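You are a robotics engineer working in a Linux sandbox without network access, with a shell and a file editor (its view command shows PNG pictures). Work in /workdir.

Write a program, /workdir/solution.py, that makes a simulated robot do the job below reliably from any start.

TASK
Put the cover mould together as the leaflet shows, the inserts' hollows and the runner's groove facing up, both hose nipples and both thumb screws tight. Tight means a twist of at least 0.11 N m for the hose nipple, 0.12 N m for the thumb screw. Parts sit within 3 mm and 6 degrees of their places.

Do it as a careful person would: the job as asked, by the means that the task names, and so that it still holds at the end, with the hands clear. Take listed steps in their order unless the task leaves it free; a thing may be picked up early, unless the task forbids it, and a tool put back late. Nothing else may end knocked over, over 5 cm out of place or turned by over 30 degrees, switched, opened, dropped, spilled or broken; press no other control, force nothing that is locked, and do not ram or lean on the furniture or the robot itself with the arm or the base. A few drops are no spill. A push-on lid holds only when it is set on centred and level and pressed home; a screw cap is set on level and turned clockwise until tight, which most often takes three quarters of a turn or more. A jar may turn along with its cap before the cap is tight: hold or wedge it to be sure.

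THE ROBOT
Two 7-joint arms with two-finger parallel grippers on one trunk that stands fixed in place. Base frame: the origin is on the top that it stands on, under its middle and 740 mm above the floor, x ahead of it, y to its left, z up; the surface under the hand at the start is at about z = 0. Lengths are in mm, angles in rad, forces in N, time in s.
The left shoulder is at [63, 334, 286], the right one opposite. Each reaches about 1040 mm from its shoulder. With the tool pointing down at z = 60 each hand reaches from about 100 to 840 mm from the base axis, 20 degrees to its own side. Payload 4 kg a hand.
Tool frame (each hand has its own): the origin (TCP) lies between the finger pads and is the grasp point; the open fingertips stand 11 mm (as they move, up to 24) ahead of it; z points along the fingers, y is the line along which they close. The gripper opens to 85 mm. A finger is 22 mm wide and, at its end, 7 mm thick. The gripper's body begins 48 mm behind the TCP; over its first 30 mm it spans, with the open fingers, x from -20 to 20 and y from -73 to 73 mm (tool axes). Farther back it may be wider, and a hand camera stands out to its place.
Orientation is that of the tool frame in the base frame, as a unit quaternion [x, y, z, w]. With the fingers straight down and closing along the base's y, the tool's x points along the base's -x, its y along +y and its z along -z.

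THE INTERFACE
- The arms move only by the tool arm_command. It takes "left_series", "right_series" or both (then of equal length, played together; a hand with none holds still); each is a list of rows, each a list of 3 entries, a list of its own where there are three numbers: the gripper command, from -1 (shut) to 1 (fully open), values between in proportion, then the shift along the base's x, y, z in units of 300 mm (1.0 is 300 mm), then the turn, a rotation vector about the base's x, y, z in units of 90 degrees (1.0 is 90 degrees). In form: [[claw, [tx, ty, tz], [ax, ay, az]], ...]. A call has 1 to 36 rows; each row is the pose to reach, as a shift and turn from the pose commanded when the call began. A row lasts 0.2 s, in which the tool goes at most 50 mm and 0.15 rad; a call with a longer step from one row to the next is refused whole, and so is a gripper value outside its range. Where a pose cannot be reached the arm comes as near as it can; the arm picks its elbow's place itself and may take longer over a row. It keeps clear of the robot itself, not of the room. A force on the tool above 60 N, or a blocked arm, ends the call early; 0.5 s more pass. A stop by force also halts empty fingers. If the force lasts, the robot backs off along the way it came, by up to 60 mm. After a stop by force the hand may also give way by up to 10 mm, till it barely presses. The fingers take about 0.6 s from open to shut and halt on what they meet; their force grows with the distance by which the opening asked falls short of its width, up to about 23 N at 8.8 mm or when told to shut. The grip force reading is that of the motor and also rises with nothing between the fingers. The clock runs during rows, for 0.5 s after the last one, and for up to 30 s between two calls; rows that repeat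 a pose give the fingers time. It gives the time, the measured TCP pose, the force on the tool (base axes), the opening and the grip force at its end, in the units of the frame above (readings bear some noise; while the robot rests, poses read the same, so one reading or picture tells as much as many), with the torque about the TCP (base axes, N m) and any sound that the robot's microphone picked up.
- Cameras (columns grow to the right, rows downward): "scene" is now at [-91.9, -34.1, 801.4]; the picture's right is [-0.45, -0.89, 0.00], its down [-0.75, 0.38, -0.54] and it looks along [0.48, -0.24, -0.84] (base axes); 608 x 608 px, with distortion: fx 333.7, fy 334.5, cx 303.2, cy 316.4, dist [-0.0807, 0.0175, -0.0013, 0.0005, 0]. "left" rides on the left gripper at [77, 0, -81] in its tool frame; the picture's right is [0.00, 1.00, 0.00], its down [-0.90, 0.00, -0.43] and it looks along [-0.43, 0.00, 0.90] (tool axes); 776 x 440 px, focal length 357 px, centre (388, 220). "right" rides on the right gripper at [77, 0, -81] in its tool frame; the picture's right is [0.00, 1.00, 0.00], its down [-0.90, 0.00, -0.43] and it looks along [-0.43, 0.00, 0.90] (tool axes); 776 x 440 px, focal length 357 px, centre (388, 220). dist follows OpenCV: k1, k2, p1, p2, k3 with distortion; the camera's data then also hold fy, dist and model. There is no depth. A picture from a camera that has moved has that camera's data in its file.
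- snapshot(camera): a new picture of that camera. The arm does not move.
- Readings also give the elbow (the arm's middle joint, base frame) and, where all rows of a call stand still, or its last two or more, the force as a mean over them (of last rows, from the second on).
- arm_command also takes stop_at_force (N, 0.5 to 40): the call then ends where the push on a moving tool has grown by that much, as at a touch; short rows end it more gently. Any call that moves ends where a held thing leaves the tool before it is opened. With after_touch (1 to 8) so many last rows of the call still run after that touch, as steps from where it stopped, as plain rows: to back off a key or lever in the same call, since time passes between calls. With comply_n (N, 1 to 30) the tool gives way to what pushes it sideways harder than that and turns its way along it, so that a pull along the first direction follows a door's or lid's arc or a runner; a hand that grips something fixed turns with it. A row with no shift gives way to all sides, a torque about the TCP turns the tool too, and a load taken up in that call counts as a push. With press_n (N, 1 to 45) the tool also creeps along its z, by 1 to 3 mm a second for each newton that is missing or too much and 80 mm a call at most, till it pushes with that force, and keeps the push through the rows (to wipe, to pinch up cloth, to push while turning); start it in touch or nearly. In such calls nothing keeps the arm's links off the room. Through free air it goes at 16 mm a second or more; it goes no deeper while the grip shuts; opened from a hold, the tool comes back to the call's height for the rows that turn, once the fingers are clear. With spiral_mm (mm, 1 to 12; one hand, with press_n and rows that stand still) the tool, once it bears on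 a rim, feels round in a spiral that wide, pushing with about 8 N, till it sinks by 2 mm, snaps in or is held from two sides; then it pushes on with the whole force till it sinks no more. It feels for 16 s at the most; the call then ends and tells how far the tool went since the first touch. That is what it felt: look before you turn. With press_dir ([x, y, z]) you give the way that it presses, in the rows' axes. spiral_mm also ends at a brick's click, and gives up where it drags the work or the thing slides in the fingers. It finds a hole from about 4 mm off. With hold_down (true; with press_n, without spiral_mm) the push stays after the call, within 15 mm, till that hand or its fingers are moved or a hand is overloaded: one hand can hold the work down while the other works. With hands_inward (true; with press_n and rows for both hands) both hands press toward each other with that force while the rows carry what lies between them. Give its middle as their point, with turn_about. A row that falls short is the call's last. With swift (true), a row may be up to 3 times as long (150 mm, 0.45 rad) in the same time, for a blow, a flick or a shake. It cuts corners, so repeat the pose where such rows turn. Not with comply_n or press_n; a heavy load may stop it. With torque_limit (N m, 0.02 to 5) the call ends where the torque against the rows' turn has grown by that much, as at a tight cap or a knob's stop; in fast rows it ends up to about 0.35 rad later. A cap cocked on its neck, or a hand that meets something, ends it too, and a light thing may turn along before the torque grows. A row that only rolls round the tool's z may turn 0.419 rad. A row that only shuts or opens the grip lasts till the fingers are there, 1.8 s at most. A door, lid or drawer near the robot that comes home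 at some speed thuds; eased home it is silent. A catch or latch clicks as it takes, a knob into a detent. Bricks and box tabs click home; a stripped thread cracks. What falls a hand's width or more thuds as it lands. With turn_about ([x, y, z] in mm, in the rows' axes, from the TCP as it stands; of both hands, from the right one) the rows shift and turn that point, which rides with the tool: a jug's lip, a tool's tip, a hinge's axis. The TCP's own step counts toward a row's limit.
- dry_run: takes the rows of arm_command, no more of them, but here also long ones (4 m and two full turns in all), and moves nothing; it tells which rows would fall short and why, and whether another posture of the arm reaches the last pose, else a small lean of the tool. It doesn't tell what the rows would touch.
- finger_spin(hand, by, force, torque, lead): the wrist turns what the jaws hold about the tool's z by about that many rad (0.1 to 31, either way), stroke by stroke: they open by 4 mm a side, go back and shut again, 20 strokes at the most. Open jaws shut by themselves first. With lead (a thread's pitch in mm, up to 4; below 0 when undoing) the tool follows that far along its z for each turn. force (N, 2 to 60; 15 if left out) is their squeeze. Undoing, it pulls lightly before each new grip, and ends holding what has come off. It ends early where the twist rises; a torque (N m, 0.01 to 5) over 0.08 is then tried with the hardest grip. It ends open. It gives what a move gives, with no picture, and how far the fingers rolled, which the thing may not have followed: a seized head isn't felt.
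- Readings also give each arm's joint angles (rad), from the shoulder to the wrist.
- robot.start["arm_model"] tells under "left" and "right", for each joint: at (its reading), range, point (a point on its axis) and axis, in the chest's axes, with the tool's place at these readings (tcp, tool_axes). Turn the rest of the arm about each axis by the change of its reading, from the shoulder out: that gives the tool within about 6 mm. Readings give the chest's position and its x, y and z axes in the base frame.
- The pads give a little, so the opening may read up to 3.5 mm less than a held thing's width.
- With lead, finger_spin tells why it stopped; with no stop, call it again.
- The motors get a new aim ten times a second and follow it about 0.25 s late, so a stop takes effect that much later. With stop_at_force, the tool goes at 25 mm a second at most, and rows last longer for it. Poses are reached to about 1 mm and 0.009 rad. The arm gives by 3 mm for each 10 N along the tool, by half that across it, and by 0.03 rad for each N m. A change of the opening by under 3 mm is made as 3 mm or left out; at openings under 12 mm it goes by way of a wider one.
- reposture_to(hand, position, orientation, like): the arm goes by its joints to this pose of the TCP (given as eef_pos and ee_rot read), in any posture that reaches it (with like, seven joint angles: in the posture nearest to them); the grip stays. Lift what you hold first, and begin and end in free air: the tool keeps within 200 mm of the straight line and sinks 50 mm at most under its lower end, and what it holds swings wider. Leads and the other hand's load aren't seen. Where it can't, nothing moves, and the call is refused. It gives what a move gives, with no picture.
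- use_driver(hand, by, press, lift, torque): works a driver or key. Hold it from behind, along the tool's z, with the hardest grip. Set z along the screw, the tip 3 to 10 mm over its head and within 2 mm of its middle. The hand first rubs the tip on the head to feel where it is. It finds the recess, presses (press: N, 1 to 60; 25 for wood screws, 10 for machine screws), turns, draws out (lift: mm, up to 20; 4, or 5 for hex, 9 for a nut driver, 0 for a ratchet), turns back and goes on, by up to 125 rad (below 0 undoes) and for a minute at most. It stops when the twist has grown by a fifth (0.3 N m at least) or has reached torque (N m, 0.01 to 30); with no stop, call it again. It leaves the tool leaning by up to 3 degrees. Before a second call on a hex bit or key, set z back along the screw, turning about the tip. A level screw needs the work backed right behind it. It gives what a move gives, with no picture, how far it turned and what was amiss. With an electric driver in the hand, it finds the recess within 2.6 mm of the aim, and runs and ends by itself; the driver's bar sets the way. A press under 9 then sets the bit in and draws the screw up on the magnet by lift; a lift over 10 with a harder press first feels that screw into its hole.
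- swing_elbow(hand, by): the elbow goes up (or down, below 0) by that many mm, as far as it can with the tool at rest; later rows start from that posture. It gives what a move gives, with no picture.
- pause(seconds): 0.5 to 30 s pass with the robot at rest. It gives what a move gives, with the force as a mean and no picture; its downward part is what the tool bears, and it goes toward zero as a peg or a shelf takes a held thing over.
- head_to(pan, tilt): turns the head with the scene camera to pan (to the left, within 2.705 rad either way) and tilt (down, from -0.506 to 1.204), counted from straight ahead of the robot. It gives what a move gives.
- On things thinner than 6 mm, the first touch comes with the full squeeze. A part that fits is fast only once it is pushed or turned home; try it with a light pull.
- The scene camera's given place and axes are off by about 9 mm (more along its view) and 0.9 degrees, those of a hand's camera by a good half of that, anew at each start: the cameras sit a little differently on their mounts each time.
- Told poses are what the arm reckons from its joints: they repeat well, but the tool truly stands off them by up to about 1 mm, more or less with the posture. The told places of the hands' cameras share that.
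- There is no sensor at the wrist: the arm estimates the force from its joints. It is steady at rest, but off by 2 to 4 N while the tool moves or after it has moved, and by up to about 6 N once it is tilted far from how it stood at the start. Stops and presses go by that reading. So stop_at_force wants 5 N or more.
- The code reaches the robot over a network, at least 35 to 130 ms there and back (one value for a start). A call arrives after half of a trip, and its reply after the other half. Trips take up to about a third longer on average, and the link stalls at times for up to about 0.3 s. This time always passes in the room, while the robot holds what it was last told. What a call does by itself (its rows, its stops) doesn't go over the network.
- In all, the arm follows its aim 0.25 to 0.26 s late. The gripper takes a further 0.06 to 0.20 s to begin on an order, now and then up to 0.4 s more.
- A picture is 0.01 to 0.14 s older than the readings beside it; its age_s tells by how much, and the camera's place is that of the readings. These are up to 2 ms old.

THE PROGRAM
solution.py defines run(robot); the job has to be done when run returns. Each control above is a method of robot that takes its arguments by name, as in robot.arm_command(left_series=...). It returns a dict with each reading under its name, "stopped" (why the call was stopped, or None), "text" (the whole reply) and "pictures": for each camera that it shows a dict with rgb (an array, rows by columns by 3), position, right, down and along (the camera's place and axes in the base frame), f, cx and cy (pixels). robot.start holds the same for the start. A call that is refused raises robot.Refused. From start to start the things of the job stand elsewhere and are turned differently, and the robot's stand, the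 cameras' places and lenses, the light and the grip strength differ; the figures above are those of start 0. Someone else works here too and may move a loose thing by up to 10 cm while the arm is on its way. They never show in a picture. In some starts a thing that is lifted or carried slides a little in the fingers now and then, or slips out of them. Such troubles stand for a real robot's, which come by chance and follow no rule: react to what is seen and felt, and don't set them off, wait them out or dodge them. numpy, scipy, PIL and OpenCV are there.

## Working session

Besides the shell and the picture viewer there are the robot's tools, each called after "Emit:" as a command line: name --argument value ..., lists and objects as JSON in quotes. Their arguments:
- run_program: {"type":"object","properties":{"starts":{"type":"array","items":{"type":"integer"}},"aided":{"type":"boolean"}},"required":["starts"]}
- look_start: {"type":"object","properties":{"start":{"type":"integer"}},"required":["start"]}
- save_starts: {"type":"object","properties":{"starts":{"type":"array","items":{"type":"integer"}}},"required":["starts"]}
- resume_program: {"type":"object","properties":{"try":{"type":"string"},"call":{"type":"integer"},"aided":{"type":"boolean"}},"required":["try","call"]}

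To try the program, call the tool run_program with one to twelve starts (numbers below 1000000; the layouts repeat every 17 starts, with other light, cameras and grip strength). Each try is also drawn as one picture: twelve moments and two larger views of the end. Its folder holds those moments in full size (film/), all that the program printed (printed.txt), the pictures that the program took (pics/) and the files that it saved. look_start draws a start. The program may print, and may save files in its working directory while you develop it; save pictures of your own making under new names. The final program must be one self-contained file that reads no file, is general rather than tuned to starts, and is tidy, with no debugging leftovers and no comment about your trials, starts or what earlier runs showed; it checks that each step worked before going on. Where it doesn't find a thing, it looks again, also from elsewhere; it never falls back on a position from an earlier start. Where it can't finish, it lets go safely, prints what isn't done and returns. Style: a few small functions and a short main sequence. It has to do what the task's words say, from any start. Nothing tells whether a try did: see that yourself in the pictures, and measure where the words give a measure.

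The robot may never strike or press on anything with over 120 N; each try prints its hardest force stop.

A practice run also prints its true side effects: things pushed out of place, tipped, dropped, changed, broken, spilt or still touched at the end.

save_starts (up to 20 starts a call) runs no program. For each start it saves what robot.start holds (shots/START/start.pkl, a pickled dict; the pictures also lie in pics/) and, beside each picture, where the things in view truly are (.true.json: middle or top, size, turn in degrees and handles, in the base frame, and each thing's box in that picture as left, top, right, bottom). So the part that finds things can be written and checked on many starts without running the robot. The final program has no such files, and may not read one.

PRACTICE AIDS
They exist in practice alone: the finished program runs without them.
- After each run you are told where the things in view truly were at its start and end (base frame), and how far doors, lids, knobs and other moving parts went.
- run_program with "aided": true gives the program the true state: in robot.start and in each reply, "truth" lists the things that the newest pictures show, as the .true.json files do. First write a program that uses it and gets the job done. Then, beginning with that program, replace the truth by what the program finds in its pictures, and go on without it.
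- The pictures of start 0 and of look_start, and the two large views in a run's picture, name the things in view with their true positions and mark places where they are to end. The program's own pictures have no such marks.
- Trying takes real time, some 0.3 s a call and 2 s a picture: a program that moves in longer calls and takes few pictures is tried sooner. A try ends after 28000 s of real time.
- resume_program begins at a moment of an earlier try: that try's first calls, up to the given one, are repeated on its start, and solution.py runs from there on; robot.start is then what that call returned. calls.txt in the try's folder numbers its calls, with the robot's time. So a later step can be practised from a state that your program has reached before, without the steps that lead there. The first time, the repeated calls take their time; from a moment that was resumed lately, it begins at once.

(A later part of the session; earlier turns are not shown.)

```bash
cd /workdir/dev && cat src/e_bench.py src/f_plan.py
```

```text
KIT = {PLATE: 1, RACK: 1, STAND: 1, RUNNER: 1, INSERT: 4, NIPPLE: 2, PILLAR: 4, BUSH: 4,
       SPRUE: 1, RING: 1, SCREW: 2}
ROUND = [(0, 0), (170, 0), (190, -260), (10, -260), (-170, -260), (-170, 0), (-170, 260),
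         (10, 260), (190, 260)]
STRAIGHT_DOWN = 0.44
SIGHTS = [(0, 0, 330, 0, STRAIGHT_DOWN), (0, 80, 240, 1.6, 0.22), (0, -80, 190, -1.6, 0),
          (50, 0, 170, -0.3, 0), (0, -60, 170, 1.9, 0)]


class Bench:
    """The things on the bench as far as they have been seen, and the arms that work there."""

    def __init__(self, robot):
        self.arms = [Arm(robot, "right"), Arm(robot, "left")]
        self.active, self.margin = None, AMPLE
        self.free = np.vstack([arm.balls() for arm in self.arms])
        self.body = [Thing(TABLE, pose()), Thing(MAST, pose())]
        self.body += [Thing(ARM_FOOT, pose((*arm.links.shoulder[:2], 0))) for arm in self.arms]
        self.base, self.filled, self.tight = None, {}, []
        self.calibrated = {}  # the base's pose as each arm reckons it
        self.sought = 0  # searches in vain since a part was last found
        self.bounds, self.loose, self.overviews, self.tried, self.mistaken = [], [], [], [], []

    @property
    def mould(self):
        return [self.base, *self.filled.values()] if self.base else []

    def known(self, *without):
        return [thing for thing in self.mould + self.loose if thing not in without]

    def missing(self):
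        have = [thing.shape for thing in self.known() + [a.held for a in self.arms if a.held]]
        return [shape for shape in KIT if have.count(shape) < KIT[shape]]

    def other(self, arm):
        return self.arms[arm is self.arms[0]]

    def room(self, arm, *without):
        """What an arm has to keep clear of once the other one is parked."""
        other = self.other(arm)
        q = self.berths(other)[0][1] if other is self.active else other.q
        things = self.body + self.bounds + self.known(*without)
        return Room(things, other.links.balls(q, other.hand()), self.margin)

    def berths(self, arm):
        """Poses and postures in which an arm is out of the way, the best first."""
        room = Room(self.body + self.bounds, self.other(arm).balls())
        shoulder, found = pose((*arm.links.shoulder[:2], 0)), []
        for bearing in np.sign(shoulder[1, 3]) * np.arange(1.4, -0.5, -0.2):
            T = shoulder @ pose(yaw=bearing) @ pose((270, 0, 340), roll=PI)
            q = arm.reach(room, [T], hand_balls(85) + (0, 0, 0, 15))
            if q is not None:
                found.append((T, q))
        return found + [(arm.aim, arm.q)]

    def park(self):
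        """Takes the arm that has been at work out of the way."""
        for T, _ in self.berths(self.active) if self.active else ():
            if self.active.travel(self.room(self.active), T):
                break

    def use(self, arm):
        if arm is not self.active:
            self.park()
        self.active = arm
        if self.base:
            if arm not in self.calibrated:
                self.calibrate(arm)
            self.base.T = self.calibrated[arm]

    def approach(self, arm, tool, height):
        """Brings an arm's tool to some height above a pose."""
        self.use(arm)
        if not arm.travel(self.room(arm), raised(tool, height), height):
            raise Trouble(f"the {arm.name} arm has no clear way")

    def look(self, target, distance, arms=None, yaw=None, pitch=STRAIGHT_DOWN):
        """A list of one view of a point, from as near the wanted side as can be; else empty."""
        fixtures, options = Solids(self.body + self.bounds), []
        for arm, a, b in product(arms or self.arms, np.arange(-8, 8) * PI / 8, np.arange(-2, 4) * 0.22):
            T = pose(yaw=a, pitch=PI + b)
            T = stepped(T, target - placed(T @ MOUNT, (0, -0.1 * distance, distance)))
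            q = arm.links.posture(T, 0)
            if q is not None and q[1] > -0.2 and abs(q[0]) < 1.9 and fixtures.gap(np.linspace(target, (T @ MOUNT)[:3, 3], 9)[2:]).min() > 0:
                effort = 0.15 * np.abs(q - arm.q).max() if yaw is None else 1 - np.cos(a - yaw)
                options.append((abs(b - pitch) + effort + (arm is not self.active), arm, T))
        rooms = {arm: self.room(arm) for arm in self.arms}
        for _, arm, T in sorted(options, key=lambda option: option[0]):
            if arm.reach(rooms[arm], [T], hand_balls(85) + (0, 0, 0, 10)) is not None:
                if arm is not self.active:
                    self.use(arm)
                if arm.travel(self.room(arm), T):
                    if not arm.held and arm.opening < 85:
                        arm.grip(85)
                    return [arm.view()]
        return []

    def overview(self, target, distance, **options):
        """A look from high up, which also shows where the walls and the leaflet are."""
        views = self.look(np.array(target), distance, **options)
        self.overviews += views
        self.bounds = find_bounds(self.overviews, self.base, self.free)
        exact = [view for view in self.overviews for arm in self.calibrated if view.camera is arm.camera]
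        if exact:
            self.bounds[1:] = find_bounds(exact, self.base, self.free)[1:]
        return views

    def find_mould(self):
        right, left = self.arms
        for arm, x, y, yaw in [(left, 300, 300, 0), (right, 300, -250, 0), (right, 300, -30, 1),
                               (right, 300, -500, -1), (right, 450, -250, 2), (left, 450, 150, -2)]:
            for view in self.overview((x, y, 0), 520, arms=[arm], yaw=yaw):
                base = find_base(view)
                if base:
                    self.base, self.bounds = base, find_bounds(self.overviews, base, self.free)
                    return
        raise Trouble("the mould base is nowhere to be seen")

    def calibrate(self, arm):
        """Learns how an arm's camera sits on its mount, from views of the mould."""
        mark = [thing for thing in self.mould if thing.shape in (BASE, PLATE)][-1]
        views, seen = [], Thing(mark.shape, mark.T)
        for x, y, distance, yaw, pitch in SIGHTS:
            views += self.look(placed(mark.T, (x, y, mark.shape.height)), distance, [arm], yaw, pitch)
        for _ in views[:3]:
            seen = align(seen, views, self.known(mark))
        print('calib', arm.name, len(views), seen.T[:3, 3], round(heading(seen.T), 4), round(seen.score, 2), d6(pose(), arm.camera.fix))  #D
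        if seen.score < 0.65 or len(views) < 2:
            raise Trouble(f"the {arm.name} camera's views of the mould don't agree")
        self.calibrated[arm] = seen.T @ inv(mark.T) @ self.base.T

    def survey(self, yaw=None):
        """Looks all round the mould base and notes what lies there."""
        views = []
        for spot in ROUND:
            views += self.overview(placed(self.base.T, (*spot, 10)), 330, yaw=yaw)
        self.update(views, 0.36)

    def look_round(self, point, distance):
        """Views of a point from three sides."""
        views = self.look(point, distance)
        for view, change in product(views[:], (1.2, -1.2)):
            views += self.look(point, distance, None, heading(view.tool) + PI + change, 0)
        return views

    def search(self, point):
        """Looks round a point and notes the missing parts there, however they lie."""
        point = np.array([point[0], point[1], 20])
        views = self.look_round(point, 250)
        self.update(views, 0.65)
        for shape in self.missing():
            if views and shape in HOLDS:
                self.add(comb(shape, point, views, self.known() + self.bounds), views)
        return views

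    def update(self, views, least):
        """Forgets the things that are no longer in their places, and notes missing ones on the mat."""
        for thing in self.loose[:]:
            near = showing(views, thing.middle, self.known(thing) + self.body + self.bounds)
            if sum(300 / norm(view.eye - thing.middle) for view in near) > 1.2:
                seen = fit(thing, near, self.known(thing))
                if seen.score < 0.22 and seen.sight > 30:
                    print('  gone', thing.shape.name, thing.middle, round(seen.score, 2), len(near), TRUE(thing.shape, thing.T @ pose(thing.shape.middle)))  #D
                    self.loose.remove(thing)
        self.notice(views, [PLATE, RACK], least)
        for rack, socket in product([t for t in self.loose if t.shape is RACK], SOCKETS):
            pillar = Thing(PILLAR, rack.T @ pose(socket))
            if PILLAR in self.missing() and all(apart(t.T, pillar.T) > 10 for t in self.known(rack)):
                pillar = best_fit([pillar], views, self.known(), 4)
                self.add(pillar if pillar.score > 0.45 and pillar.evidence > 25 else None, views)
        self.notice(views, list(KIT)[2:], least)

    def notice(self, views, shapes, least):
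        """Notes the things on the mat: first those that plainly stand upright, then the rest."""
        found = strays(views, self.known(), self.body + self.bounds) if self.missing() else []
        for upright, least in ((True, 0.65), (False, least)):
            wanted, tried = [shape for shape in shapes if shape in self.missing()], []
            for patch in found if wanted else ():
                if (sum(norm(patch.spot - spot) < 20 for spot in tried) < 3
                        and patch.share(patch.view.covered(self.known(), 7)) < 0.5):
                    tried.append(patch.spot)
                    self.add(identify(patch, wanted, views, self.known() + self.bounds, upright, least), views)

    def is_likely(self, thing):
        """Not so if it has twice been a mistake, or if it may be a plug of the job to the left."""
        mistakes = sum(t.shape is thing.shape and apart(t.T, thing.T) < 3 for t in self.mistaken)
        return mistakes < 2 and (thing.shape is INSERT or thing.middle[1] < self.base.middle[1] + 420)

    def add(self, thing, views):
        """Notes a thing; of more than the kit has of its kind, the least likely is dropped."""
        if thing and self.is_likely(thing):
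            thing.T = right_way_up(thing, showing(views, thing.middle, []), self.known()).T
            self.loose.append(thing)
            if len(self.overviews) > 11 or len(self.mould) > 1: print('  found', thing.shape.name, thing.middle, thing.T[:3, 2], round(thing.score, 2), TRUE(thing.shape, thing.T @ pose(thing.shape.middle)))  #D
            if sum(t.shape is thing.shape for t in self.known()) > KIT[thing.shape]:
                alike = [t for t in self.loose if t.shape is thing.shape]
                self.loose.remove(min(alike, key=merit))


# ---------------------------------------------------------------- planning

# The heights between which the fingers may hold each part so that it can still go home.
HOLDS = {RUNNER: (18, 30), INSERT: (18, 30), NIPPLE: (7.5, 18.3), PILLAR: (36, 57), PLATE: (8, 20),
         BUSH: (8, 18), SPRUE: (20, 29), RING: (0, 10), SCREW: (17.7, 29)}
HOVER = 48


@dataclass(eq=False)
class Grip:
    cost: float
    width: float
    T: np.ndarray  # the tool in the part's frame
    short: float  # how far the fingers keep the part from going home


@dataclass(eq=False)
class Move:
    arm: Arm
    part: Thing
    grip: Grip
    opening: float
    take: np.ndarray  # the turn about its own axis at which the part is taken
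    goal: np.ndarray  # the part's pose at the end


def symmetries(shape):
    return [pose(yaw=a) for a in np.arange(0, 2 * PI, PI / 12 if shape.round else PI)]


def grips(shape):
    """The ways to hold a part, the simplest first. The hand leans about its closing line only."""
    low, high = HOLDS[shape]
    _, _, _, a, b, _, r = max((s for s in shape.solids if abs(s[2] - low - 3) < s[5]), key=lambda s: s[3])
    sides = [0] if shape.round else np.arange(0, PI, PI / 8 if r else PI / 2)
    leans = [(lean, 6 * (lean > 0.2), 0) for lean in (0, 0.1, 0.2, 0.3, 0.45, 0.6)]
    leans += product((0.8, 1.0), (6, 3, 0, -3), (0, 3, 6))
    found = []
    for side, (lean, shift, short), s, flip in product(sides, leans, SIDES, (0, 1)):
        z = low + 1.2 + (11 - shift) * np.sin(lean) - short
        if high - z > 4.3 and (lean or s > 0):
            width = 2 * (a if side else b)
            middle = pose((0, 0, (low + high) / 2))
            T = middle @ pose(roll=PI * flip) @ inv(middle) @ pose((0, 0, z), side, PI + s * lean)
            cost = lean + short / 20 - (high - z) / 100 + width / 500 + flip
            found.append(Grip(cost, width, T @ pose((s * shift, 0, -fingertip(width))), short))
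    return sorted(found, key=lambda grip: grip.cost)


def rough_grips(part):
    """Ways to hold a part from above however it lies, only to take it elsewhere on the mat."""
    x, y, _ = min(part.T[:3, :3].T[::-1], key=lambda axis: abs(axis[2]) > 0.9)
    across = np.array(list(product((-11, -7, 0, 7, 11), np.arange(-45, 45, 0.5), (0, -3, -8, -16))))
    inner = (np.abs(across[:, 0]) < 8) & (across[:, 2] < 0)
    solids, found = Solids([part]), []
    for yaw, lean, shift, z in product((0, PI / 2, PI, -PI / 2), (0, -0.3, 0.3, -0.6, 0.6),
                                       (0, -6, 6, -11, 11, -22, 22), (-11, -8, -5, -2, 2, 7)):
        tips = pose(part.middle + (0, 0, z), np.arctan2(y, x) + yaw) @ pose((shift, 0, 0), pitch=PI + lean)
        hit = solids.gap(placed(tips, across)) < 0
        inside, held = across[hit, 1], across[hit & inner, 1]
        if len(held) > 30 and np.ptp(inside) < min(np.ptp(held) + 1.5, 78) and (
                z < 0 or yaw % PI or not part.shape.round):
            width = np.ptp(inside) + 0.5
            tool = tips @ pose((0, (inside.min() + inside.max()) / 2, -fingertip(width)))
            cost = abs(lean) + abs(shift) / 40 + z / 40 + width / 300
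            found.append(Grip(cost, width, inv(part.T) @ tool, 0))
    return sorted(found, key=lambda grip: grip.cost)


def ways_to(arm, room, T, shape, grip, opening):
    """The turns of a part at T with which an arm can grip it: (cost, turn, posture)."""
    found, hand = [], hand_balls(opening)
    for twist in symmetries(shape):
        tool = T @ twist @ grip.T
        corners = placed(tool, [(11 * s, 0, fingertip(grip.width)) for s in SIDES])
        if tool[2, 2] < -0.5 and abs(tool[2, 1]) < 0.6 and corners[:, 2].min() > 0.7:
            q = arm.reach(room, [raised(tool, HOVER), tool], hand)
            if q is not None:
                near = max(0, 15 - room.spare(placed_balls(tool, hand[hand[:, 3] > 10])).min())
                over = max(0, -tool[1, 3] * np.sign(arm.links.shoulder[1]) - 150)
                found.append((0.1 * near + over / 50 + 20 * abs(tool[2, 1]) + abs(q[2]) + 0.1 * q[6] ** 2, twist, q))
    return found


def plan(bench, parts, goals, choice):
    """The simplest move, with a choice of grips, that takes one of the parts to one of the goals."""
    shape, best, least = parts[0].shape, None, np.inf
    rooms = {(arm, part): bench.room(arm, part) for arm in bench.arms for part in parts}
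    for grip, ((arm, part), room) in product(choice, rooms.items()):
        fixed = 10 * grip.cost + 2 * (arm is not bench.active) + 2 * (arm not in bench.calibrated)
        fixed += sum(1.5 + 3 * np.allclose(grip.T, move.grip.T)
                     for move in bench.tried if move.arm is arm and move.part is part)
        if fixed >= least:
            continue
        for gap in (14, 7):
            opening = min(grip.width + gap, 85)
            takes = ways_to(arm, room, part.T, shape, grip, opening)
            if takes:
                break
        for goal in goals if takes else ():
            puts = ways_to(arm, room, raised(goal, grip.short), shape, grip, grip.width + 8)
            for (a, take, p), (b, put, q) in product(takes, puts):
                eye = goal @ put @ grip.T @ MOUNT
                cost = (fixed + a + b + (gap < 10) + apart(eye, bench.base.T) / 80
                        + 0.3 * np.abs(p - q).max() + 0.15 * np.abs(p - arm.q).max())
                if cost < least:
                    best, least = Move(arm, part, grip, opening, take, goal @ put), cost
    return best


def free_spots(bench, shape):
    """Spots on the mat with room all round, the best first."""
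    things = Solids(bench.known() + bench.body[1:] + bench.bounds)
    grid = np.array(list(product(range(-160, 161, 20), range(-340, 341, 20), [15])))
    spots = placed(bench.base.T, grid)
    room = np.minimum(things.gap(spots) - shape.radius, 50)
    reach = np.min([norm((spots - arm.links.shoulder)[:, :2], axis=1) for arm in bench.arms], axis=0)
    found = []
    for k in np.argsort(0.05 * norm(grid, axis=1) - room - 0.3 * reach.clip(0, 300)):
        T = pose((*spots[k, :2], 0))
        if room[k] > 5 and all(apart(T, other) > 120 for other in found):
            found.append(T)
    return found[:6]


def halts(spot, rest):
    return [spot @ pose(yaw=k * PI / 4) @ rest for k in range(8)]


def detour(bench, part, goal):
    """A move that lays a part elsewhere on the mat, if possible so that it can go on to goal."""
    shape, any_move = part.shape, None
    rests = shape.rests[:2] + [raised(rest, 4) for rest in shape.rests[1:2]]
    ways = [(rest, grips(shape)) for rest in rests if rest[2, :3] @ part.T[2, :3] > -0.5]
    ways.append((shape.resting(part.T), rough_grips(part)))
    for (rest, choice), spot in product(ways, free_spots(bench, shape)):
        goals = halts(spot, rest)
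        while goals and (move := plan(bench, [part], goals, choice)):
            if plan(bench, [Thing(shape, move.goal)], [goal], grips(shape)):
                return move
            any_move = any_move or move
            goals = [T for T in goals if not any(np.allclose(T @ s, move.goal) for s in symmetries(shape))]
    return any_move


def next_move(bench, parts, goal):
    """A move that takes a part to goal, or else nearer to that; with scant clearance only if need be."""
    for bench.margin in (AMPLE, SCANT):
        move = plan(bench, parts, [goal], grips(parts[0].shape))
        for part in parts:
            move = move or detour(bench, part, goal)
        if move:
            return move
    raise Trouble(f"no {parts[0].shape.name} can be gripped as it lies")
```

```bash
cd /workdir/dev && cat src/g_work.py src/spy.py; cat sm.sh ed.py
```

```text
# ---------------------------------------------------------------- handling

@dataclass(eq=False)
class Seat:
    shape: Shape
    host: Shape  # what its place is measured from
    spot: np.ndarray  # the part's pose in the host's frame
    depth: float  # how far above its place the part meets the first rim
    pitch: float = 0.0  # of its thread
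    thread: float = 0.0  # how far it has to be screwed down


SEATS = (
    [Seat(RUNNER, BASE, pose((0, 0, 12)), 18)]
    + [Seat(INSERT, BASE, pose((*p, 12)), 18) for p in POCKETS]
    + [Seat(NIPPLE, BASE, pose((*p, 22.6)), 7.4, 1.25, 3.75) for p in PORTS]
    + [Seat(PILLAR, BASE, pose((*p, 12)), 18) for p in CORNERS]
    + [Seat(PLATE, BASE, pose((0, 0, 42)), 30)]
    + [Seat(BUSH, PLATE, pose((*p, 0)), 30) for p in CORNERS]
    + [Seat(SPRUE, PLATE, pose(), 20), Seat(RING, PLATE, pose((0, 0, 20)), 10)]
    + [Seat(SCREW, RING, pose((*p, -4.2)), 14.2, 0.8, 4) for p in TAPS])
COVERS = {RUNNER: PLATE, INSERT: PLATE, PILLAR: PLATE, PLATE: BUSH, SPRUE: RING, RING: SCREW}
FIRM, TIGHT = 0.2, 0.125  # N m: the twist aimed at, and the least that will do if the pads slip
STROKE = 2.5


def host_of(bench, seat):
    return next(thing for thing in bench.mould if thing.shape is seat.host)


def host_in(views, bench, seat, *hiding):
    """The pose of a seat's host as some views show it, or as it is known if they show too little."""
    host = host_of(bench, seat)
    seen = best_fit([host], views, bench.known(host) + list(hiding), 3)
    print('  host', d6(host.T, seen.T)[[0, 1, 5]], round(seen.score, 2), round(seen.evidence))  #D
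    return seen.T if seen.score > 0.4 and seen.evidence > 15 else host.T


def take(bench, move):
    """Picks a part up, after a last look at it and its neighbours."""
    arm, part, grip = move.arm, move.part, move.grip
    bench.tried.append(move)
    bench.use(arm)
    arm.opening = move.opening
    bench.approach(arm, part.T @ move.take @ grip.T, HOVER)
    view = arm.view()
    seen = best_fit([part], [view], bench.known(part), 8)
    print('  pre', d6(part.T, seen.T), round(seen.score, 2))  #D
    if seen.score < 0.4:
        bench.loose.remove(part)
        bench.mistaken.append(part)
        raise Trouble(f"the {part.shape.name} is no longer where it was")
    part.T = seen.T @ move.take
    tool = part.T @ grip.T
    bench.update([view], 0.5)
    if bench.room(arm, part).spare(placed_balls(tool, arm.hand())).min() < -2:
        raise Trouble(f"something is in the way at the {part.shape.name}")
    arm.lower(tool)
    arm.grip(0)
    bench.loose = [thing for thing in bench.loose if thing is not part]
    if abs(arm.width - grip.width) > 3:
        raise Trouble(f"the grip on the {part.shape.name} reads {arm.width:.0f} mm")
    held = inv(grip.T)
    held[[0, 2], 3] = (inv(arm.T) @ part.T)[[0, 2], 3] - (0, 0.4)
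    arm.held = Thing(part.shape, held)
    arm.rise(HOVER)


def in_hand(arm, view):
    """The held part as a view shows it; it may have slid between the pads."""
    held = Thing(arm.held.shape, view.tool @ arm.held.T)
    firm = fit(held, [view], [], frame=view.tool)
    pads = view.tool @ pose((0, 0, fingertip(arm.width) - 5))
    tried = [Thing(held.shape, pads @ pose((0, 0, z), pitch=a) @ inv(pads) @ held.T)
             for z, a in product(range(-6, 13, 3), np.arange(-8, 9) * 0.08)]
    tried = sorted((slid(t, [view], [], 6) for t in tried), key=lambda t: -t.score)
    loose = max((fit(t, [view], [], (X, Y, Z, PITCH), (6, 4, 3, 2, 2, 1.5), view.tool)
                 for t in [firm] + tried[:6]), key=lambda t: t.score - norm(t.middle - held.middle) / 100)
    print('  hand', *[(step_between(arm.held.T @ pose(held.shape.middle), inv(view.tool) @ g.T @ pose(held.shape.middle))[[0, 2, 4]] * [1, 1, 57.3], round(float(g.score), 2)) for g in (firm, loose)], arm.width, [(placed(inv(view.tool), c) - placed(arm.held.T, held.shape.middle), t) for c, y, t in TRUE(held.shape, held.T)])  #D
    alike = norm(loose.middle - firm.middle) < 2 and norm(step_between(firm.T, loose.T)[3:]) < 0.025
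    if firm.score > 0.4 and (alike or firm.score > 0.85 * loose.score):
        return firm
    if loose.score < 0.45:
        raise Trouble(f"the {held.shape.name} can't be made out in the fingers")
    print('  SLID')  #D
    arm.held.T = inv(view.tool) @ loose.T
    return loose


def push_home(arm, home, feel):
    """Presses the held part down, feeling round where it bears on a rim; gives the height left."""
    for force, options in [(8, {})] + [(15, {"spiral_mm": 2.5})] * 2 * feel:
        arm.press(force, arm.T[2, 3] - home[2, 3], **options)
        print('  pressed', options, step_between(home, arm.T) * [1, 1, 1, 57, 57, 57], arm.force, arm.width)  #D
        if arm.width < 3:
            raise Trouble(f"the {arm.held.shape.name} has left the fingers")
        if arm.T[2, 3] - home[2, 3] < 1.7:
            break
    return arm.T[2, 3] - home[2, 3]


def let_go(arm):
    arm.grip(arm.width + 8)
    arm.held = None
    arm.rise(HOVER)


def put(bench, move, seat):
    """Carries the held part to its seat, aims by one picture of both, and pushes it in."""
    arm, spot = move.arm, inv(host_of(bench, seat).T) @ move.goal
    short = max(move.grip.short, seat.thread)
    bench.approach(arm, move.goal @ inv(arm.held.T), seat.depth + 20)
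    for _ in range(3):
        view = arm.view()
        part = in_hand(arm, view)
        home = host_in([view], bench, seat, part) @ spot @ inv(part.T) @ view.tool
        if bench.room(arm).spare(placed_balls(raised(home, short), hand_balls(arm.width))).min() < -4:
            raise Trouble(f"the {seat.shape.name} has slid too far in the fingers")
        if norm(step_between(arm.aim, home)[3:]) > 0.06:
            bench.approach(arm, home, seat.depth + 20)
            continue
        above = raised(home, seat.depth + 2)
        arm.glide(line(arm.aim, above, 5) + [above])
        if push_home(arm, raised(home, short), seat.shape is not PLATE) < np.clip(seat.depth / 3, 2, 5):
            bench.filled[seat] = Thing(seat.shape, raised(move.goal, seat.thread))
            return let_go(arm)
        arm.glide(line(arm.aim, raised(home, seat.depth + 20), 5))
    raise Trouble(f"the {seat.shape.name} doesn't go in")


def set_down(bench, arm, goals):
    """Sets the held part on the mat, at the first of some poses that the arm can reach."""
    shape, grip = arm.held.shape, Grip(0, arm.width, inv(arm.held.T), 0)
    for goal in goals:
        ways = ways_to(arm, bench.room(arm), raised(goal, 2.5), shape, grip, arm.width + 8)
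        for _, twist, _ in sorted(ways, key=lambda way: way[0])[:2]:
            tool = goal @ twist @ grip.T
            if arm.travel(bench.room(arm), raised(tool, 25), 25):
                arm.rows(line(arm.aim, raised(tool, -2), 4), stop_at_force=5)
                return let_go(arm)
    raise Trouble(f"there is no place to set the {shape.name} down")


# ---------------------------------------------------------------- checking

def check(bench, seat, views):
    """Makes sure that a part sits in its seat; where the views leave a doubt, it is examined."""
    part = bench.filled[seat]
    others, place = bench.known(part), host_in(views, bench, seat) @ seat.spot
    for height in np.unique(np.linspace(0, seat.thread, 3)):
        seen = best_fit([Thing(seat.shape, raised(place, height))], views, others, 3)
        print('  seat', height, d6(place, seen.T)[[0, 1, 5]], round(seen.score, 2), TRUE(seat.shape, place))  #D
        if seen.score > 0.45 and sits(right_way_up(seen, views, others), raised(place, height), 1.3):
            part.T = seen.T
            return
    examine(bench, seat)


def sits(part, place, within):
    turned = 0 if part.shape.round else abs(np.sin(heading(inv(place) @ part.T)))
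    return (norm(part.middle - placed(place, part.shape.middle)) < within
            and np.hypot(np.arccos(min(part.T[2, 2], 1)), turned) < 0.12)


def examine(bench, seat):
    """How high a part stands in its seat, by three close views; if it's out of place, the seat is vacant."""
    part, top = bench.filled[seat], (0, 0, seat.shape.height)
    views = bench.look_round(placed(part.T, top), 130 + seat.shape.radius)
    others, place = bench.known(part), host_in(views, bench, seat) @ seat.spot
    askew = [Thing(seat.shape, stepped(place, (0, 0, z, a, b, 0)))
             for z in np.arange(0, seat.depth + 4, 4) for a, b in product((0, -0.2, 0.2), repeat=2)]
    seen = right_way_up(best_fit(askew, views, others, 6, range(6)), views, others)
    height = seen.middle[2] - placed(place, seat.shape.middle)[2]
    print('  examined', seat.shape.name, d6(place, seen.T), round(seen.score, 2), TRUE(seat.shape, place))  #D
    if seen.score > 0.35 and sits(seen, raised(place, np.clip(height, 0, seat.thread)), 3):
        part.T = pose((*seen.middle[:2], part.T[2, 3]), heading(seen.T))
        return height
    del bench.filled[seat]
    bench.add(seen if seen.score > 0.55 else None, views)
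    raise Trouble(f"the {seat.shape.name} doesn't sit in its place")


def inspect(bench):
    """Looks round the mould, and examines the uncovered parts that don't seem to be as they were."""
    views = bench.look_round(placed(bench.base.T, (0, 0, 40)), 250)
    for seat, part in list(bench.filled.items()):
        if not seat.thread and all(t.shape is not COVERS.get(seat.shape) for t in bench.mould):
            seen = fit(part, views, bench.known(part))
            print('  inspect', seat.shape.name, '%.1f %.2f %d' % (apart(seen.T, part.T), seen.score, seen.sight))  #D
            if seen.sight > 60 and (seen.score < 0.4 or not sits(seen, part.T, 2.5)):
                examine(bench, seat)


# ---------------------------------------------------------------- tightening

def turning_pose(bench, shape, place):
    """The arm and its pose, as upright as can be, in which it can roll round a threaded part."""
    width = grips(shape)[0].width
    hand = hand_balls(width + 12)
    for lean, arm in product(np.arange(0, 0.25, 0.03), sorted(bench.arms, key=lambda a: a is not bench.active)):
        point = placed(place, (0, 0, HOLDS[shape][0] + 5 + 15 * lean))
        x, y, _ = point - arm.links.shoulder
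        frame, room, ways = pose(point, np.arctan2(y, x), lean), bench.room(arm), []
        for yaw in np.arange(0, 2 * PI, PI / 8):
            tool = frame @ pose(yaw=yaw, pitch=PI) @ pose((0, 0, 4 - fingertip(width)))
            stroke = [tool @ pose(yaw=a) for a in np.arange(-0.2, STROKE + 0.5, 0.2)]
            q = arm.reach(room, [raised(tool, HOVER), tool], hand)
            path = q is not None and arm.links.follow(q, stroke)
            if path and room.lets_pass([arm.links.balls(posture, hand) for posture in path]):
                ways.append((abs(q[2]) + abs(q[6] + path[-1][6]), tool))
        if ways:
            return arm, min(ways, key=lambda way: way[0])[1]
    raise Trouble(f"neither hand can turn the {shape.name}")


def screw_down(arm, tool, seat):
    """Turns a part stroke by stroke till it has twice taken the twist; gives how far down that led."""
    strokes = int(2 * PI * seat.thread / seat.pitch / STROKE) + 5
    turned, twists = 0.0, 0
    for by, torque in [(STROKE, FIRM)] * strokes + [(0.4, TIGHT)] * 4:
        reply = arm.call("finger_spin", tool, hand=arm.name, by=by, force=60, torque=torque, lead=seat.pitch)
        turned += reply["fingers rolled"]
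        twists += "twist" in (reply["stopped"] or "")
        arm.grip(arm.opening)
        arm.glide(line(arm.aim, tool))
        if twists == 2:
            print('  spun', round(turned, 2), torque)  #D
            return seat.pitch * turned / (2 * PI)
    return None


def tighten(bench, seat):
    """Screws a part tight; if that takes too few turns, it has to be seen to be down."""
    host = host_of(bench, seat)
    arm, tool = turning_pose(bench, seat.shape, host.T @ seat.spot)
    print('  turning', arm.name, 'lean %.2f' % np.arccos(-tool[2, 2]))  #D
    spot = inv(host.T) @ raised(tool, 1.5)
    bench.use(arm)
    arm.opening = grips(seat.shape)[0].width + 12
    bench.approach(arm, tool, HOVER)
    tool = host_in([arm.view()], bench, seat) @ spot
    arm.lower(tool)
    sunk = screw_down(arm, tool, seat)
    arm.rise(HOVER)
    if sunk is not None and sunk > 0.8 * seat.thread:
        check(bench, seat, [arm.view()])
    elif examine(bench, seat) > 0.75 * seat.thread:
        bench.loose.append(bench.filled.pop(seat))
        raise Trouble(f"the {seat.shape.name} hasn't caught its thread")
    elif sunk is None:
        raise Trouble(f"the {seat.shape.name} doesn't get tight")
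    bench.tight.append(seat)


# ---------------------------------------------------------------- the job

def locate(bench, shape):
    """The loose parts of a shape, or those that lie on the mould; if none is known, they are sought."""
    hides = [placed(t.T, (0, y, 0)) for t in bench.known() if t.shape in (BASE, PLATE, RACK) for y in (-50, 50)]
    seeks = [(bench.survey, None), *((bench.search, p) for p in hides), (bench.survey, 1.6), (bench.survey, -1.6)]
    while not (parts := [thing for thing in bench.loose if thing.shape is shape]):
        if bench.sought >= len(seeks):
            raise Trouble(f"no {shape.name} is to be seen")
        seek, where = seeks[bench.sought]
        bench.sought += 1
        print('  seek', shape.name, where, [(t['centre'], t['tilt']) for t in SPY.seen.get(shape.name, [])])  #D
        seek(where)
    for part in parts:
        if shape.hollow and not part.upright:
            views = bench.look_round(part.middle, 170)
            seen = best_fit([part], views, bench.known(part), 3)
            part.T = right_way_up(seen, views, bench.known(part)).T if seen.score > 0.4 else part.T
    mould, bench.sought = Solids(bench.mould), 0
    return [t for t in parts if mould.gap(placed(t.T, shape.hull[:, :3])).min() < 2] or parts


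def fill(bench, seat):
    """Takes a part to a seat, first laying it down another way if it can't go there as it lies."""
    goal = host_of(bench, seat).T @ seat.spot
    for _ in range(4):
        move = next_move(bench, locate(bench, seat.shape), goal)
        direct = apart(move.goal, goal) < 1
        print('==' if direct else '=>', seat.shape.name, move.arm.name, move.part.middle, move.part.T[2, 2].round(1), 'lean %.2f' % np.arccos(-move.grip.T[2, 2]), 'w', move.grip.width, '#', SPY.n)  #D
        take(bench, move)
        if direct:
            put(bench, move, seat)
            return check(bench, seat, [move.arm.view()])
        set_down(bench, move.arm, [move.goal])
        bench.search(move.goal[:3, 3])
    raise Trouble(f"the {seat.shape.name} can't be taken to its place as it lies")


def get_ready(bench):
    """Finds the mould base and the parts round it, as far as that hasn't been done."""
    if not bench.base:
        bench.find_mould()
    if not bench.loose and not bench.filled:
        bench.use(min(bench.arms, key=lambda arm: norm(arm.links.shoulder - bench.base.middle)))
        bench.survey()
        print('missing', [s.name for s in bench.missing()], [(t.shape.name, t.middle.round(), round(float(t.score), 2)) for t in bench.loose if t.score < .45 or not t.upright], '#', SPY.n)  #D
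    bench.use(bench.active)


def assemble(bench):
    for seat in SEATS:
        if seat not in bench.filled:
            if seat.shape is PLATE:
                inspect(bench)
            fill(bench, seat)
        if seat.thread and seat not in bench.tight:
            tighten(bench, seat)
    inspect(bench)


def free_hand(bench):
    """Sets down what the hand at work holds, or opens it, and lifts it clear."""
    arm = bench.active
    if arm.held and arm.width > 3:
        shape = arm.held.shape
        rests = shape.rests + [raised(shape.resting(arm.T @ arm.held.T), z) for z in (0, 10)]
        set_down(bench, arm, [T for rest in rests for spot in free_spots(bench, shape) for T in halts(spot, rest)])
    arm.held = None
    if arm.opening == 0:
        arm.grip(arm.width + 10)
    arm.travel(bench.room(arm), raised(arm.aim, max(140 - arm.aim[2, 3], 0)))


def recover(bench):
    """Frees the hand after a step that went wrong, and looks at what lies there now."""
    free_hand(bench)
    bench.search(placed(bench.active.T, (0, 0, 20)))
    inspect(bench)


def attempt(bench, *steps):
    """Runs some steps and tells whether they worked."""
    try:
        for step in steps:
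            step(bench)
    except Trouble as trouble:
        print("Setback:", trouble)
        print('TROUBLE', bench.active.T[:3, 3], bench.active.width, '#', SPY.n)  #D
        return False
    return True


def report(bench):
    for seat in SEATS:
        if seat not in bench.filled:
            print(f"Not done: a {seat.shape.name} is not in its place.")
        elif seat.thread and seat not in bench.tight:
            print(f"Not done: a {seat.shape.name} is not tight.")


def run(robot):
    bench, setbacks = Bench(robot), []
    done = attempt(bench, get_ready, assemble)
    while not done and len(setbacks) < 25 and setbacks.count(len(bench.filled)) < 6:
        setbacks.append(len(bench.filled))
        done = attempt(bench, get_ready, recover, assemble)
    if bench.active:
        attempt(bench, free_hand, Bench.park)
    report(bench)


# ---- dev only
import pickle, time, traceback
np.set_printoptions(precision=2, suppress=True, linewidth=170)
import builtins, re
_log = []
def print(*a):
    t = ' '.join(str(x) for x in a)
    for p, q in [(r"the (right|left) tool went since the first touch:", ''), (r"stopped in row \d+ \((right|left) hand\): ", ''), ('it sank and bears again, or is held from two sides', 'SANK'), ('; the commanded pose is now the measured one', ''), (r", 'press_dir': \[0, 0, -1\]", ''), (r'(?<=\S) +', ' '), (r"\{'hand.*?\}", ''), ('the twist at the wrist rose to the torque asked for', 'TWIST'), ('the force on the tool changed.*tool got', 'TOUCH'), (r'-?\b0\.(?=[ \]])', '0'), ('array', '')]: t = re.sub(p, q, t)
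    _log.append(t)
def d6(a, b): return step_between(pose(), inv(a) @ b) * [1, 1, 1, 57.3, 57.3, 57.3]
def DBG(g, f):
    f = sorted(f, key=lambda t: -t.score)
    if f and (.25 < f[0].score < .5 or f[0].score > .3 and not f[0].upright): print('   ?', g.spot[:2].round(), int(g.area), [(t.shape.name + ('' if t.upright else '*'), round(float(t.score), 2)) for t in f[:3]])
def TRUE(shape, T): return [(t['centre'], t['yaw'], t['tilt']) for t in SPY.truth or [] if t['name'] == shape.name and norm(T[:2, 3] - t['centre'][:2]) < 18]
DROP = {'*': 0}; SALT = 0; CLEAN = 0
class Spy:
    def __init__(s, r): s.r = r; s.start = r.start; s.Refused = r.Refused; s.t = 0; s.n = 0; s.last = dict(r.start); s.shots = []; s.calls = []; s.seen = {}; s.truth = []
    chance = None; armed = False; done = ()
    def inject(s, k):
        key = next(a for a in k if 'series' in a); rows = k[key]; h = key[:-7]; w = s.last[h + '_gripper_width']
        s.chance = s.chance or np.random.default_rng(int(abs(sum(s.start['left_eef_pos'])) * 10) + SALT)
        if rows[-1][0] > -1: s.armed = True
        who = [f.name for f in traceback.extract_stack()]; name = next((l.split()[1][0] + l.split()[2] for l in _log[::-1] if l[:2] == '=='), '')
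        if rows[-1][0] == -1 and len(rows) > 4 and len(k) == 1 and s.armed and 'put' in who and 'travel' in who:
            s.armed = False
            if int(abs(sum(s.start['left_eef_pos'])) * 10) % 10 >= CLEAN and s.chance.random() < DROP.get(name, DROP['*']) and name not in s.done:
                s.done += (name,); i = int(len(rows) * s.chance.uniform(.4, .85)); o = (w + 10) / 42.5 - 1
                s.r.arm_command(**{key: rows[:i] + [[o] + r[1:] for r in rows[i:i + 4]]}); print('DROP', name, i, len(rows))
                return dict(s.r.arm_command(**{key: [[o, [0, 0, .1], [0, 0, 0]]] * 3 + [[-1, [0, 0, .1], [0, 0, 0]]] * 4}), stopped='the held thing left the tool')
    def __getattr__(s, n):
        def f(**k):
            s.n += 1; r = s.inject(k) if n == 'arm_command' else None
            r = r or getattr(s.r, n)(**k)
            if n == 'snapshot':
                h = k['camera']; p = dict(r['pictures'][h], tp=np.array(s.last[h + '_eef_pos']), w=s.last[h + '_gripper_width'], hand=h, n=s.n, truth=r.get('truth'))
                p['png'] = cv2.imencode('.png', p.pop('rgb'))[1]; s.shots.append(p); s.truth = r.get('truth')
                for t in s.truth or []: s.seen[t['name']] = [u for u in s.truth if u['name'] == t['name']]
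            if 't' in r and n != 'snapshot':
                s.calls.append((s.n, n, k, {a: b for a, b in r.items() if a not in ('pictures', 'text', 'truth')})); s.last.update(r)
                extra = [l for l in r['text'].split('\n') if not l.startswith(('hardest press', 'stops so far', 'strokes', 't:', 'left_', 'right_', 'chest', 'head', 'truth', 'right joints', 'left joints'))]
                if (extra or r['stopped']) and not (n == 'finger_spin' and not r['stopped']): print('   #%d' % s.n, n, {a: b for a, b in k.items() if 'series' not in a and a not in ('like','position','orientation')}, '%.1fs' % (r['t'] - s.t), extra)
                s.t = r['t']
            return r
        return f
_view, _init = Arm.view, Bench.__init__
def _ini(b, r): _init(b, r); SPY.bench = b
def _vw(a):
    import sys
    v = _view(a); b = SPY.bench; L = lambda ts: [(t.shape.name, t.T.copy()) for t in ts if t]
    _states[SPY.n] = dict(who=sys._getframe(1).f_code.co_name, fix=a.camera.fix.copy(), mould=L(b.mould), loose=L(b.loose), bounds=L(b.bounds), held=L([a.held]), q=[x.q for x in b.arms]); return v
_states = {}; Arm.view, Bench.__init__ = _vw, _ini
_run = run
def run(robot):
    global SPY
    SPY = Spy(robot)
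    try:
        _run(SPY)
    except Exception:
        print(traceback.format_exc()); builtins.print(traceback.format_exc()[-150:])
    print('robot time', SPY.t, 'calls', SPY.n, 'pictures', len(SPY.shots), 'cpu', round(time.process_time()))
    builtins.print('; '.join(l[:70] for l in _log if l.startswith('robot time')), [l for l in _log if l.startswith('Not done')][:1])
    open('log.txt', 'w').write('\n'.join(_log) + '\n')
    pickle.dump({k: v for k, v in robot.start.items() if k != 'pictures'}, open('start.pkl', 'wb'))
    pickle.dump(SPY.calls, open('calls.pkl', 'wb'))
    pickle.dump(_states, open('states.pkl', 'wb'))
    pickle.dump(SPY.shots, open('shots.pkl', 'wb'))
cd /workdir/runs; for r in $1*; do echo "--- $r L$((${r#*start}%17)) spun: $(grep -h '^  spun' $r/log.txt | cut -c8- | tr '\n' ';')"; grep -h "Setback\|leant\|^=>\|REFUSED\|^DROP\|^missing \['\|Not done\|examined\|Traceback\|seek" $r/log.txt | cut -c1-${W:-130} | uniq -c | cut -c7- | head -${N:-14}; done
def ed(p,*pairs):
    p='/workdir/dev/src/'+p; s=open(p).read()
    for a,b in zip(pairs[::2],pairs[1::2]):
        if isinstance(a,tuple):
            i=s.index(a[0]); j=s.index(a[1],i) if a[1] else len(s); s=s[:i]+b+s[j:]
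        else:
            assert a in s,a; s=s.replace(a,b)
    open(p,'w').write(s)
```

```bash
cd /workdir/runs; ls -d 019*; for s in 34 41 49; do echo "== $s"; grep -B6 -A2 "met something" 019_*start$s/log.txt | cut -c1-220; done
```

```text
019_start34
019_start36
019_start39
019_start41
019_start42
019_start47
019_start49
019_start50
019_start52
== 34
  spun 18.69 0.2
  host [-0.21 -0.09 -0.06] 0.92 202
  seat 0.0 [-0.53 -0.12 0 ] 0.86 []
== hose nipple right [ 168.18 -608.1 20. ] 1.0 lean 0.20 w 22.2 # 282
  pre [-0.02 0.1 0 0 0 0 ] 0.88
   #293 arm_command {'stop_at_force': 8} 1.5s ["TOUCH"]
Setback: the right hand met something on its way down
TROUBLE [ 169.8 -602.9 79.6] 36.5 # 293
  inspect runner bar 0.1 0.80 252
== 41
  pressed {} [-0.14 -0.17 0.8 0.14 -0.21 -0.06] [0.4 0.9 7.2] 27.5
  host [-0.01 0.07 0.03] 0.88 102
  seat 0.0 [ 0.19 -0.1 0 ] 0.9 [([346.0, -98.0, 51.0], -7.0, 0)]
== guide bush right [ 335.37 -415.35 9. ] 1.0 lean 0.30 w 27.6 # 590
  pre [ 0.16 0.61 0 0 0 0 ] 0.86
   #596 arm_command {'stop_at_force': 8} 1.4s ["TOUCH"]
Setback: the right hand met something on its way down
TROUBLE [ 335.5 -412.8 77.7] 42.0 # 596
  inspect guide bush 0.4 0.95 293
== 49
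  spun 18.69 0.2
  host [ 0.05 0.41 -0.08] 0.93 172
  seat 0.0 [-0.43 -0.31 0 ] 0.91 []
== hose nipple right [ 415.68 -710.67 20. ] 1.0 lean 0.20 w 22.2 # 199
  pre [-0.09 -0.13 0 0 0 0 ] 0.87
   #205 arm_command {'stop_at_force': 8} 1.2s ["TOUCH"]
Setback: the right hand met something on its way down
TROUBLE [ 418.9 -703.9 81.6] 36.4 # 205
  inspect runner bar 0.9 0.79 267
```

```bash
cd /workdir/runs; grep -n -A45 "^== top plate" 019_*start42/log.txt | cut -c1-200 | head -90
```

```text
140:== top plate right [ 459.5 -294.53 10. ] 1.0 lean 0.00 w 44 # 370
141-  pre [-0.26 0.06 0 0 0 -0.01] 0.97
142-  hand (([-0.05, 0 , 0 ]), 0.97) (([-0.01, -0.05, -0.24]), 0.97) 44.0 [(([0.4 , 0.29, 0.8 ]), 0)]
143-  host [-3. -3. 0] 0.0 0
144-  pressed {} [-0.16 -0.06 7.3 0 0.16 0.21] [-0.9 1.8 -2.9] 44.0
145-  hand (([-0.05, 0 , 0 ]), 0.97) (([-0.02, -0.05, -0.22]), 0.96) 44.0 [(([ 0.33, -0.29, 0.5 ]), 0)]
146-  host [-3. -3. 0] 0.0 0
147-  pressed {} [ 0.13 0.04 7.2 0.08 -0.24 -0.12] [ 0.3 2.3 -2.9] 44.0
148-  hand (([-0.05, 0 , 0 ]), 0.97) (([-0.02, -0.03, -0.23]), 0.97) 44.0 [(([ 0.28, -0.12, 0.5 ]), 0)]
149-  host [-3. -3. 0] 0.0 0
150-  pressed {} [ 0.36 -0.36 8.2 -0.32 0 -0.27] [-1.5 1.7 -2.5] 44.0
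151-Setback: the top plate doesn't go in
152-TROUBLE [ 299.1 -318.8 122.3] 44.0 # 392
153-   #396 arm_command {'stop_at_force': 5} 2.3s ["TOUCH"]
154-  found top plate [299.94 -18.94 10. ] [ 0 0 1.] 0.95 [([300.0, -19.0, 10.0], 90.0, 0)]
155-  inspect runner bar 0.5 0.79 267
156-  inspect cavity insert 0.9 0.85 279
157-  inspect cavity insert 0.4 0.76 265
158-  inspect cavity insert 0.5 0.84 282
159-  inspect cavity insert 1.0 0.85 279
160-  inspect guide pillar 0.9 0.81 244
161-  inspect guide pillar 0.5 0.90 239
162-  inspect guide pillar 0.6 0.81 244
163-  inspect guide pillar 0.2 0.85 241
164-  inspect runner bar 0.2 0.72 267
165-  inspect cavity insert 0.8 0.87 280
166-  inspect cavity insert 0.5 0.78 273
167-  inspect cavity insert 0.4 0.83 275
168-  inspect cavity insert 1.0 0.82 256
169-  inspect guide pillar 0.8 0.80 244
170-  inspect guide pillar 0.4 0.89 242
171-  inspect guide pillar 0.6 0.81 242
172-  inspect guide pillar 0.3 0.87 241
173:== top plate right [299.94 -18.94 10. ] 1.0 lean 0.00 w 44 # 434
174-  pre [ 0.09 0.15 0 0 0 0 ] 0.96
175-  hand (([-0.31, 0 , 0 ]), 0.91) (([-0.36, 0.13, 0.04]), 0.91) 44.0 [(([-0.27, 0.32, 0.8 ]), 0)]
176-  host [-3. -3. 0] 0.0 0
177-  pressed {} [-0.2 -0.04 6.6 -0.16 0 -0.06] [-0.3 1.4 -2.5] 44.0
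178-  hand (([-0.31, 0 , 0 ]), 0.91) (([-0.35, 0.12, 0.03]), 0.92) 44.0 [(([-0.91, -0.25, 0.1 ]), 0)]
179-  host [-3. -3. 0] 0.0 0
180-  pressed {} [-0.12 -0.13 19.5 0.24 -0.08 -0.06] [-1.1 2.7 -0.5] 44.0
181-  hand (([-0.31, 0 , 0 ]), 0.92) (([-0.36, 0.15, 0.04]), 0.92) 44.0 [(([-0.98, 0.36, 0.1 ]), 0)]
182-  host [-3. -3. 0] 0.0 0
183-  pressed {} [-0.31 -0.23 11.8 -0.08 0.24 -0.06] [-1.7 1.4 -1.8] 44.0
184-Setback: the top plate doesn't go in
185-TROUBLE [ 300. -319.5 122.3] 44.0 # 456
186-   #460 arm_command {'stop_at_force': 5} 2.2s ["TOUCH"]
187-  found top plate [299.79 -19.09 10. ] [ 0 0 1.] 0.96 [([300.0, -19.0, 10.0], 90.0, 0)]
188-  inspect runner bar 0.4 0.77 267
189-  inspect cavity insert 0.7 0.77 279
190-  inspect cavity insert 0.6 0.74 264
191-  inspect cavity insert 0.5 0.84 282
192-  inspect cavity insert 1.1 0.83 275
193-  inspect guide pillar 0.8 0.77 244
194-  inspect guide pillar 0.4 0.89 239
195-  inspect guide pillar 0.7 0.82 244
196-  inspect guide pillar 0.2 0.85 241
197-  inspect runner bar 0.3 0.72 267
198-  inspect cavity insert 0.7 0.86 280
199-  inspect cavity insert 0.4 0.83 265
200-  inspect cavity insert 0.3 0.83 273
201-  inspect cavity insert 0.9 0.84 251
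202-  inspect guide pillar 0.8 0.83 244
203-  inspect guide pillar 0.4 0.87 242
204-  inspect guide pillar 0.6 0.82 242
205-  inspect guide pillar 0.4 0.88 241
206:== top plate right [299.79 -19.09 10. ] 1.0 lean 0.00 w 44 # 498
207-  pre [-0.01 -0.16 0 0 0 -0.02] 0.96
208-  hand (([-0.11, 0 , 0 ]), 0.87) (([-0.11, 0 , -0.32]), 0.92) 44.0 [(([-0.13, 0.27, 0.21]), 1)]
209-  host [-3. -3. 0] 0.0 0
210-  pressed {} [-0.28 0.36 3.4 0.16 0.32 -0.01] [-1.1 2.1 -3.8] 44.0
211-  host [-0.08 -0.62 0.03] 0.87 10
212-  seat 0.0 [0.47 0.28 0.04] 0.93 [([301.0, -319.0, 52.0], 90.0, 0)]
213-== guide bush right [ 368.43 -507.46 9. ] 1.0 lean 0.10 w 27.6 # 514
214-  pre [ 0.18 0.16 0 0 0 0 ] 0.83
215-  hand (([ 0.29, 0 , 0 ]), 0.69) (([-0.47, 0.8 , 0.55]), 0.76) 27.5 [(([0.34, 0.42, 0.67]), 0)]
216-  host [-0.03 0.57 -0.01] 0.95 240
217-  pressed {} [ 0.2 -0.16 6.47 0.13 -0.21 0.08] [-1. 0.8 1.8] 27.5
218-   #528 arm_command {'press_n': 15, 'spiral_mm': 2.5} 7.0s [' [-0.1, -2.8, 0.0]', 'SANK']
219-  pressed {'spiral_mm': 2.5} [0 -3.46 0.87 0.76 0.04 0.4 ] [-2.6 2.3 4.9] 27.2
220-  host [-1.6 -1.07 0.9 ] 0.94 212
221-  seat 0.0 [-0.09 -0.14 0 ] 0.95 [([254.0, -399.0, 51.0], 146.0, 0)]
222-== guide bush right [ 169.84 -533.6 9. ] 1.0 lean 0.10 w 27.6 # 531
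223-  pre [-0.33 0 0 0 0 0 ] 0.86
224-  hand (([0.01, 0 , 0 ]), 0.84) (([0.03, 0.09, 0.97]), 0.83) 27.5 [(([ 0.6 , -0.61, 0.65]), 0)]
225-  host [-2.16 -1.46 0.91] 0.96 188
226-  pressed {} [ 0.75 0.13 30.1 0.07 0.04 -0.33] [-1.2 0.8 7.8] 27.5
227-   #546 arm_command {'press_n': 15, 'spiral_mm': 2.5} 5.7s [' [2.3, 1.0, -22.7]', 'SANK']
228-  pressed {'spiral_mm': 2.5} [ 3.05 1.03 7.3 -0.31 0.55 -0.08] [-1.5 0.7 6.2] 27.5
229-   #547 arm_command {'press_n': 15, 'spiral_mm': 2.5} 4.9s [' [-1.4, -0.5, -7.6]', 'SANK']
```

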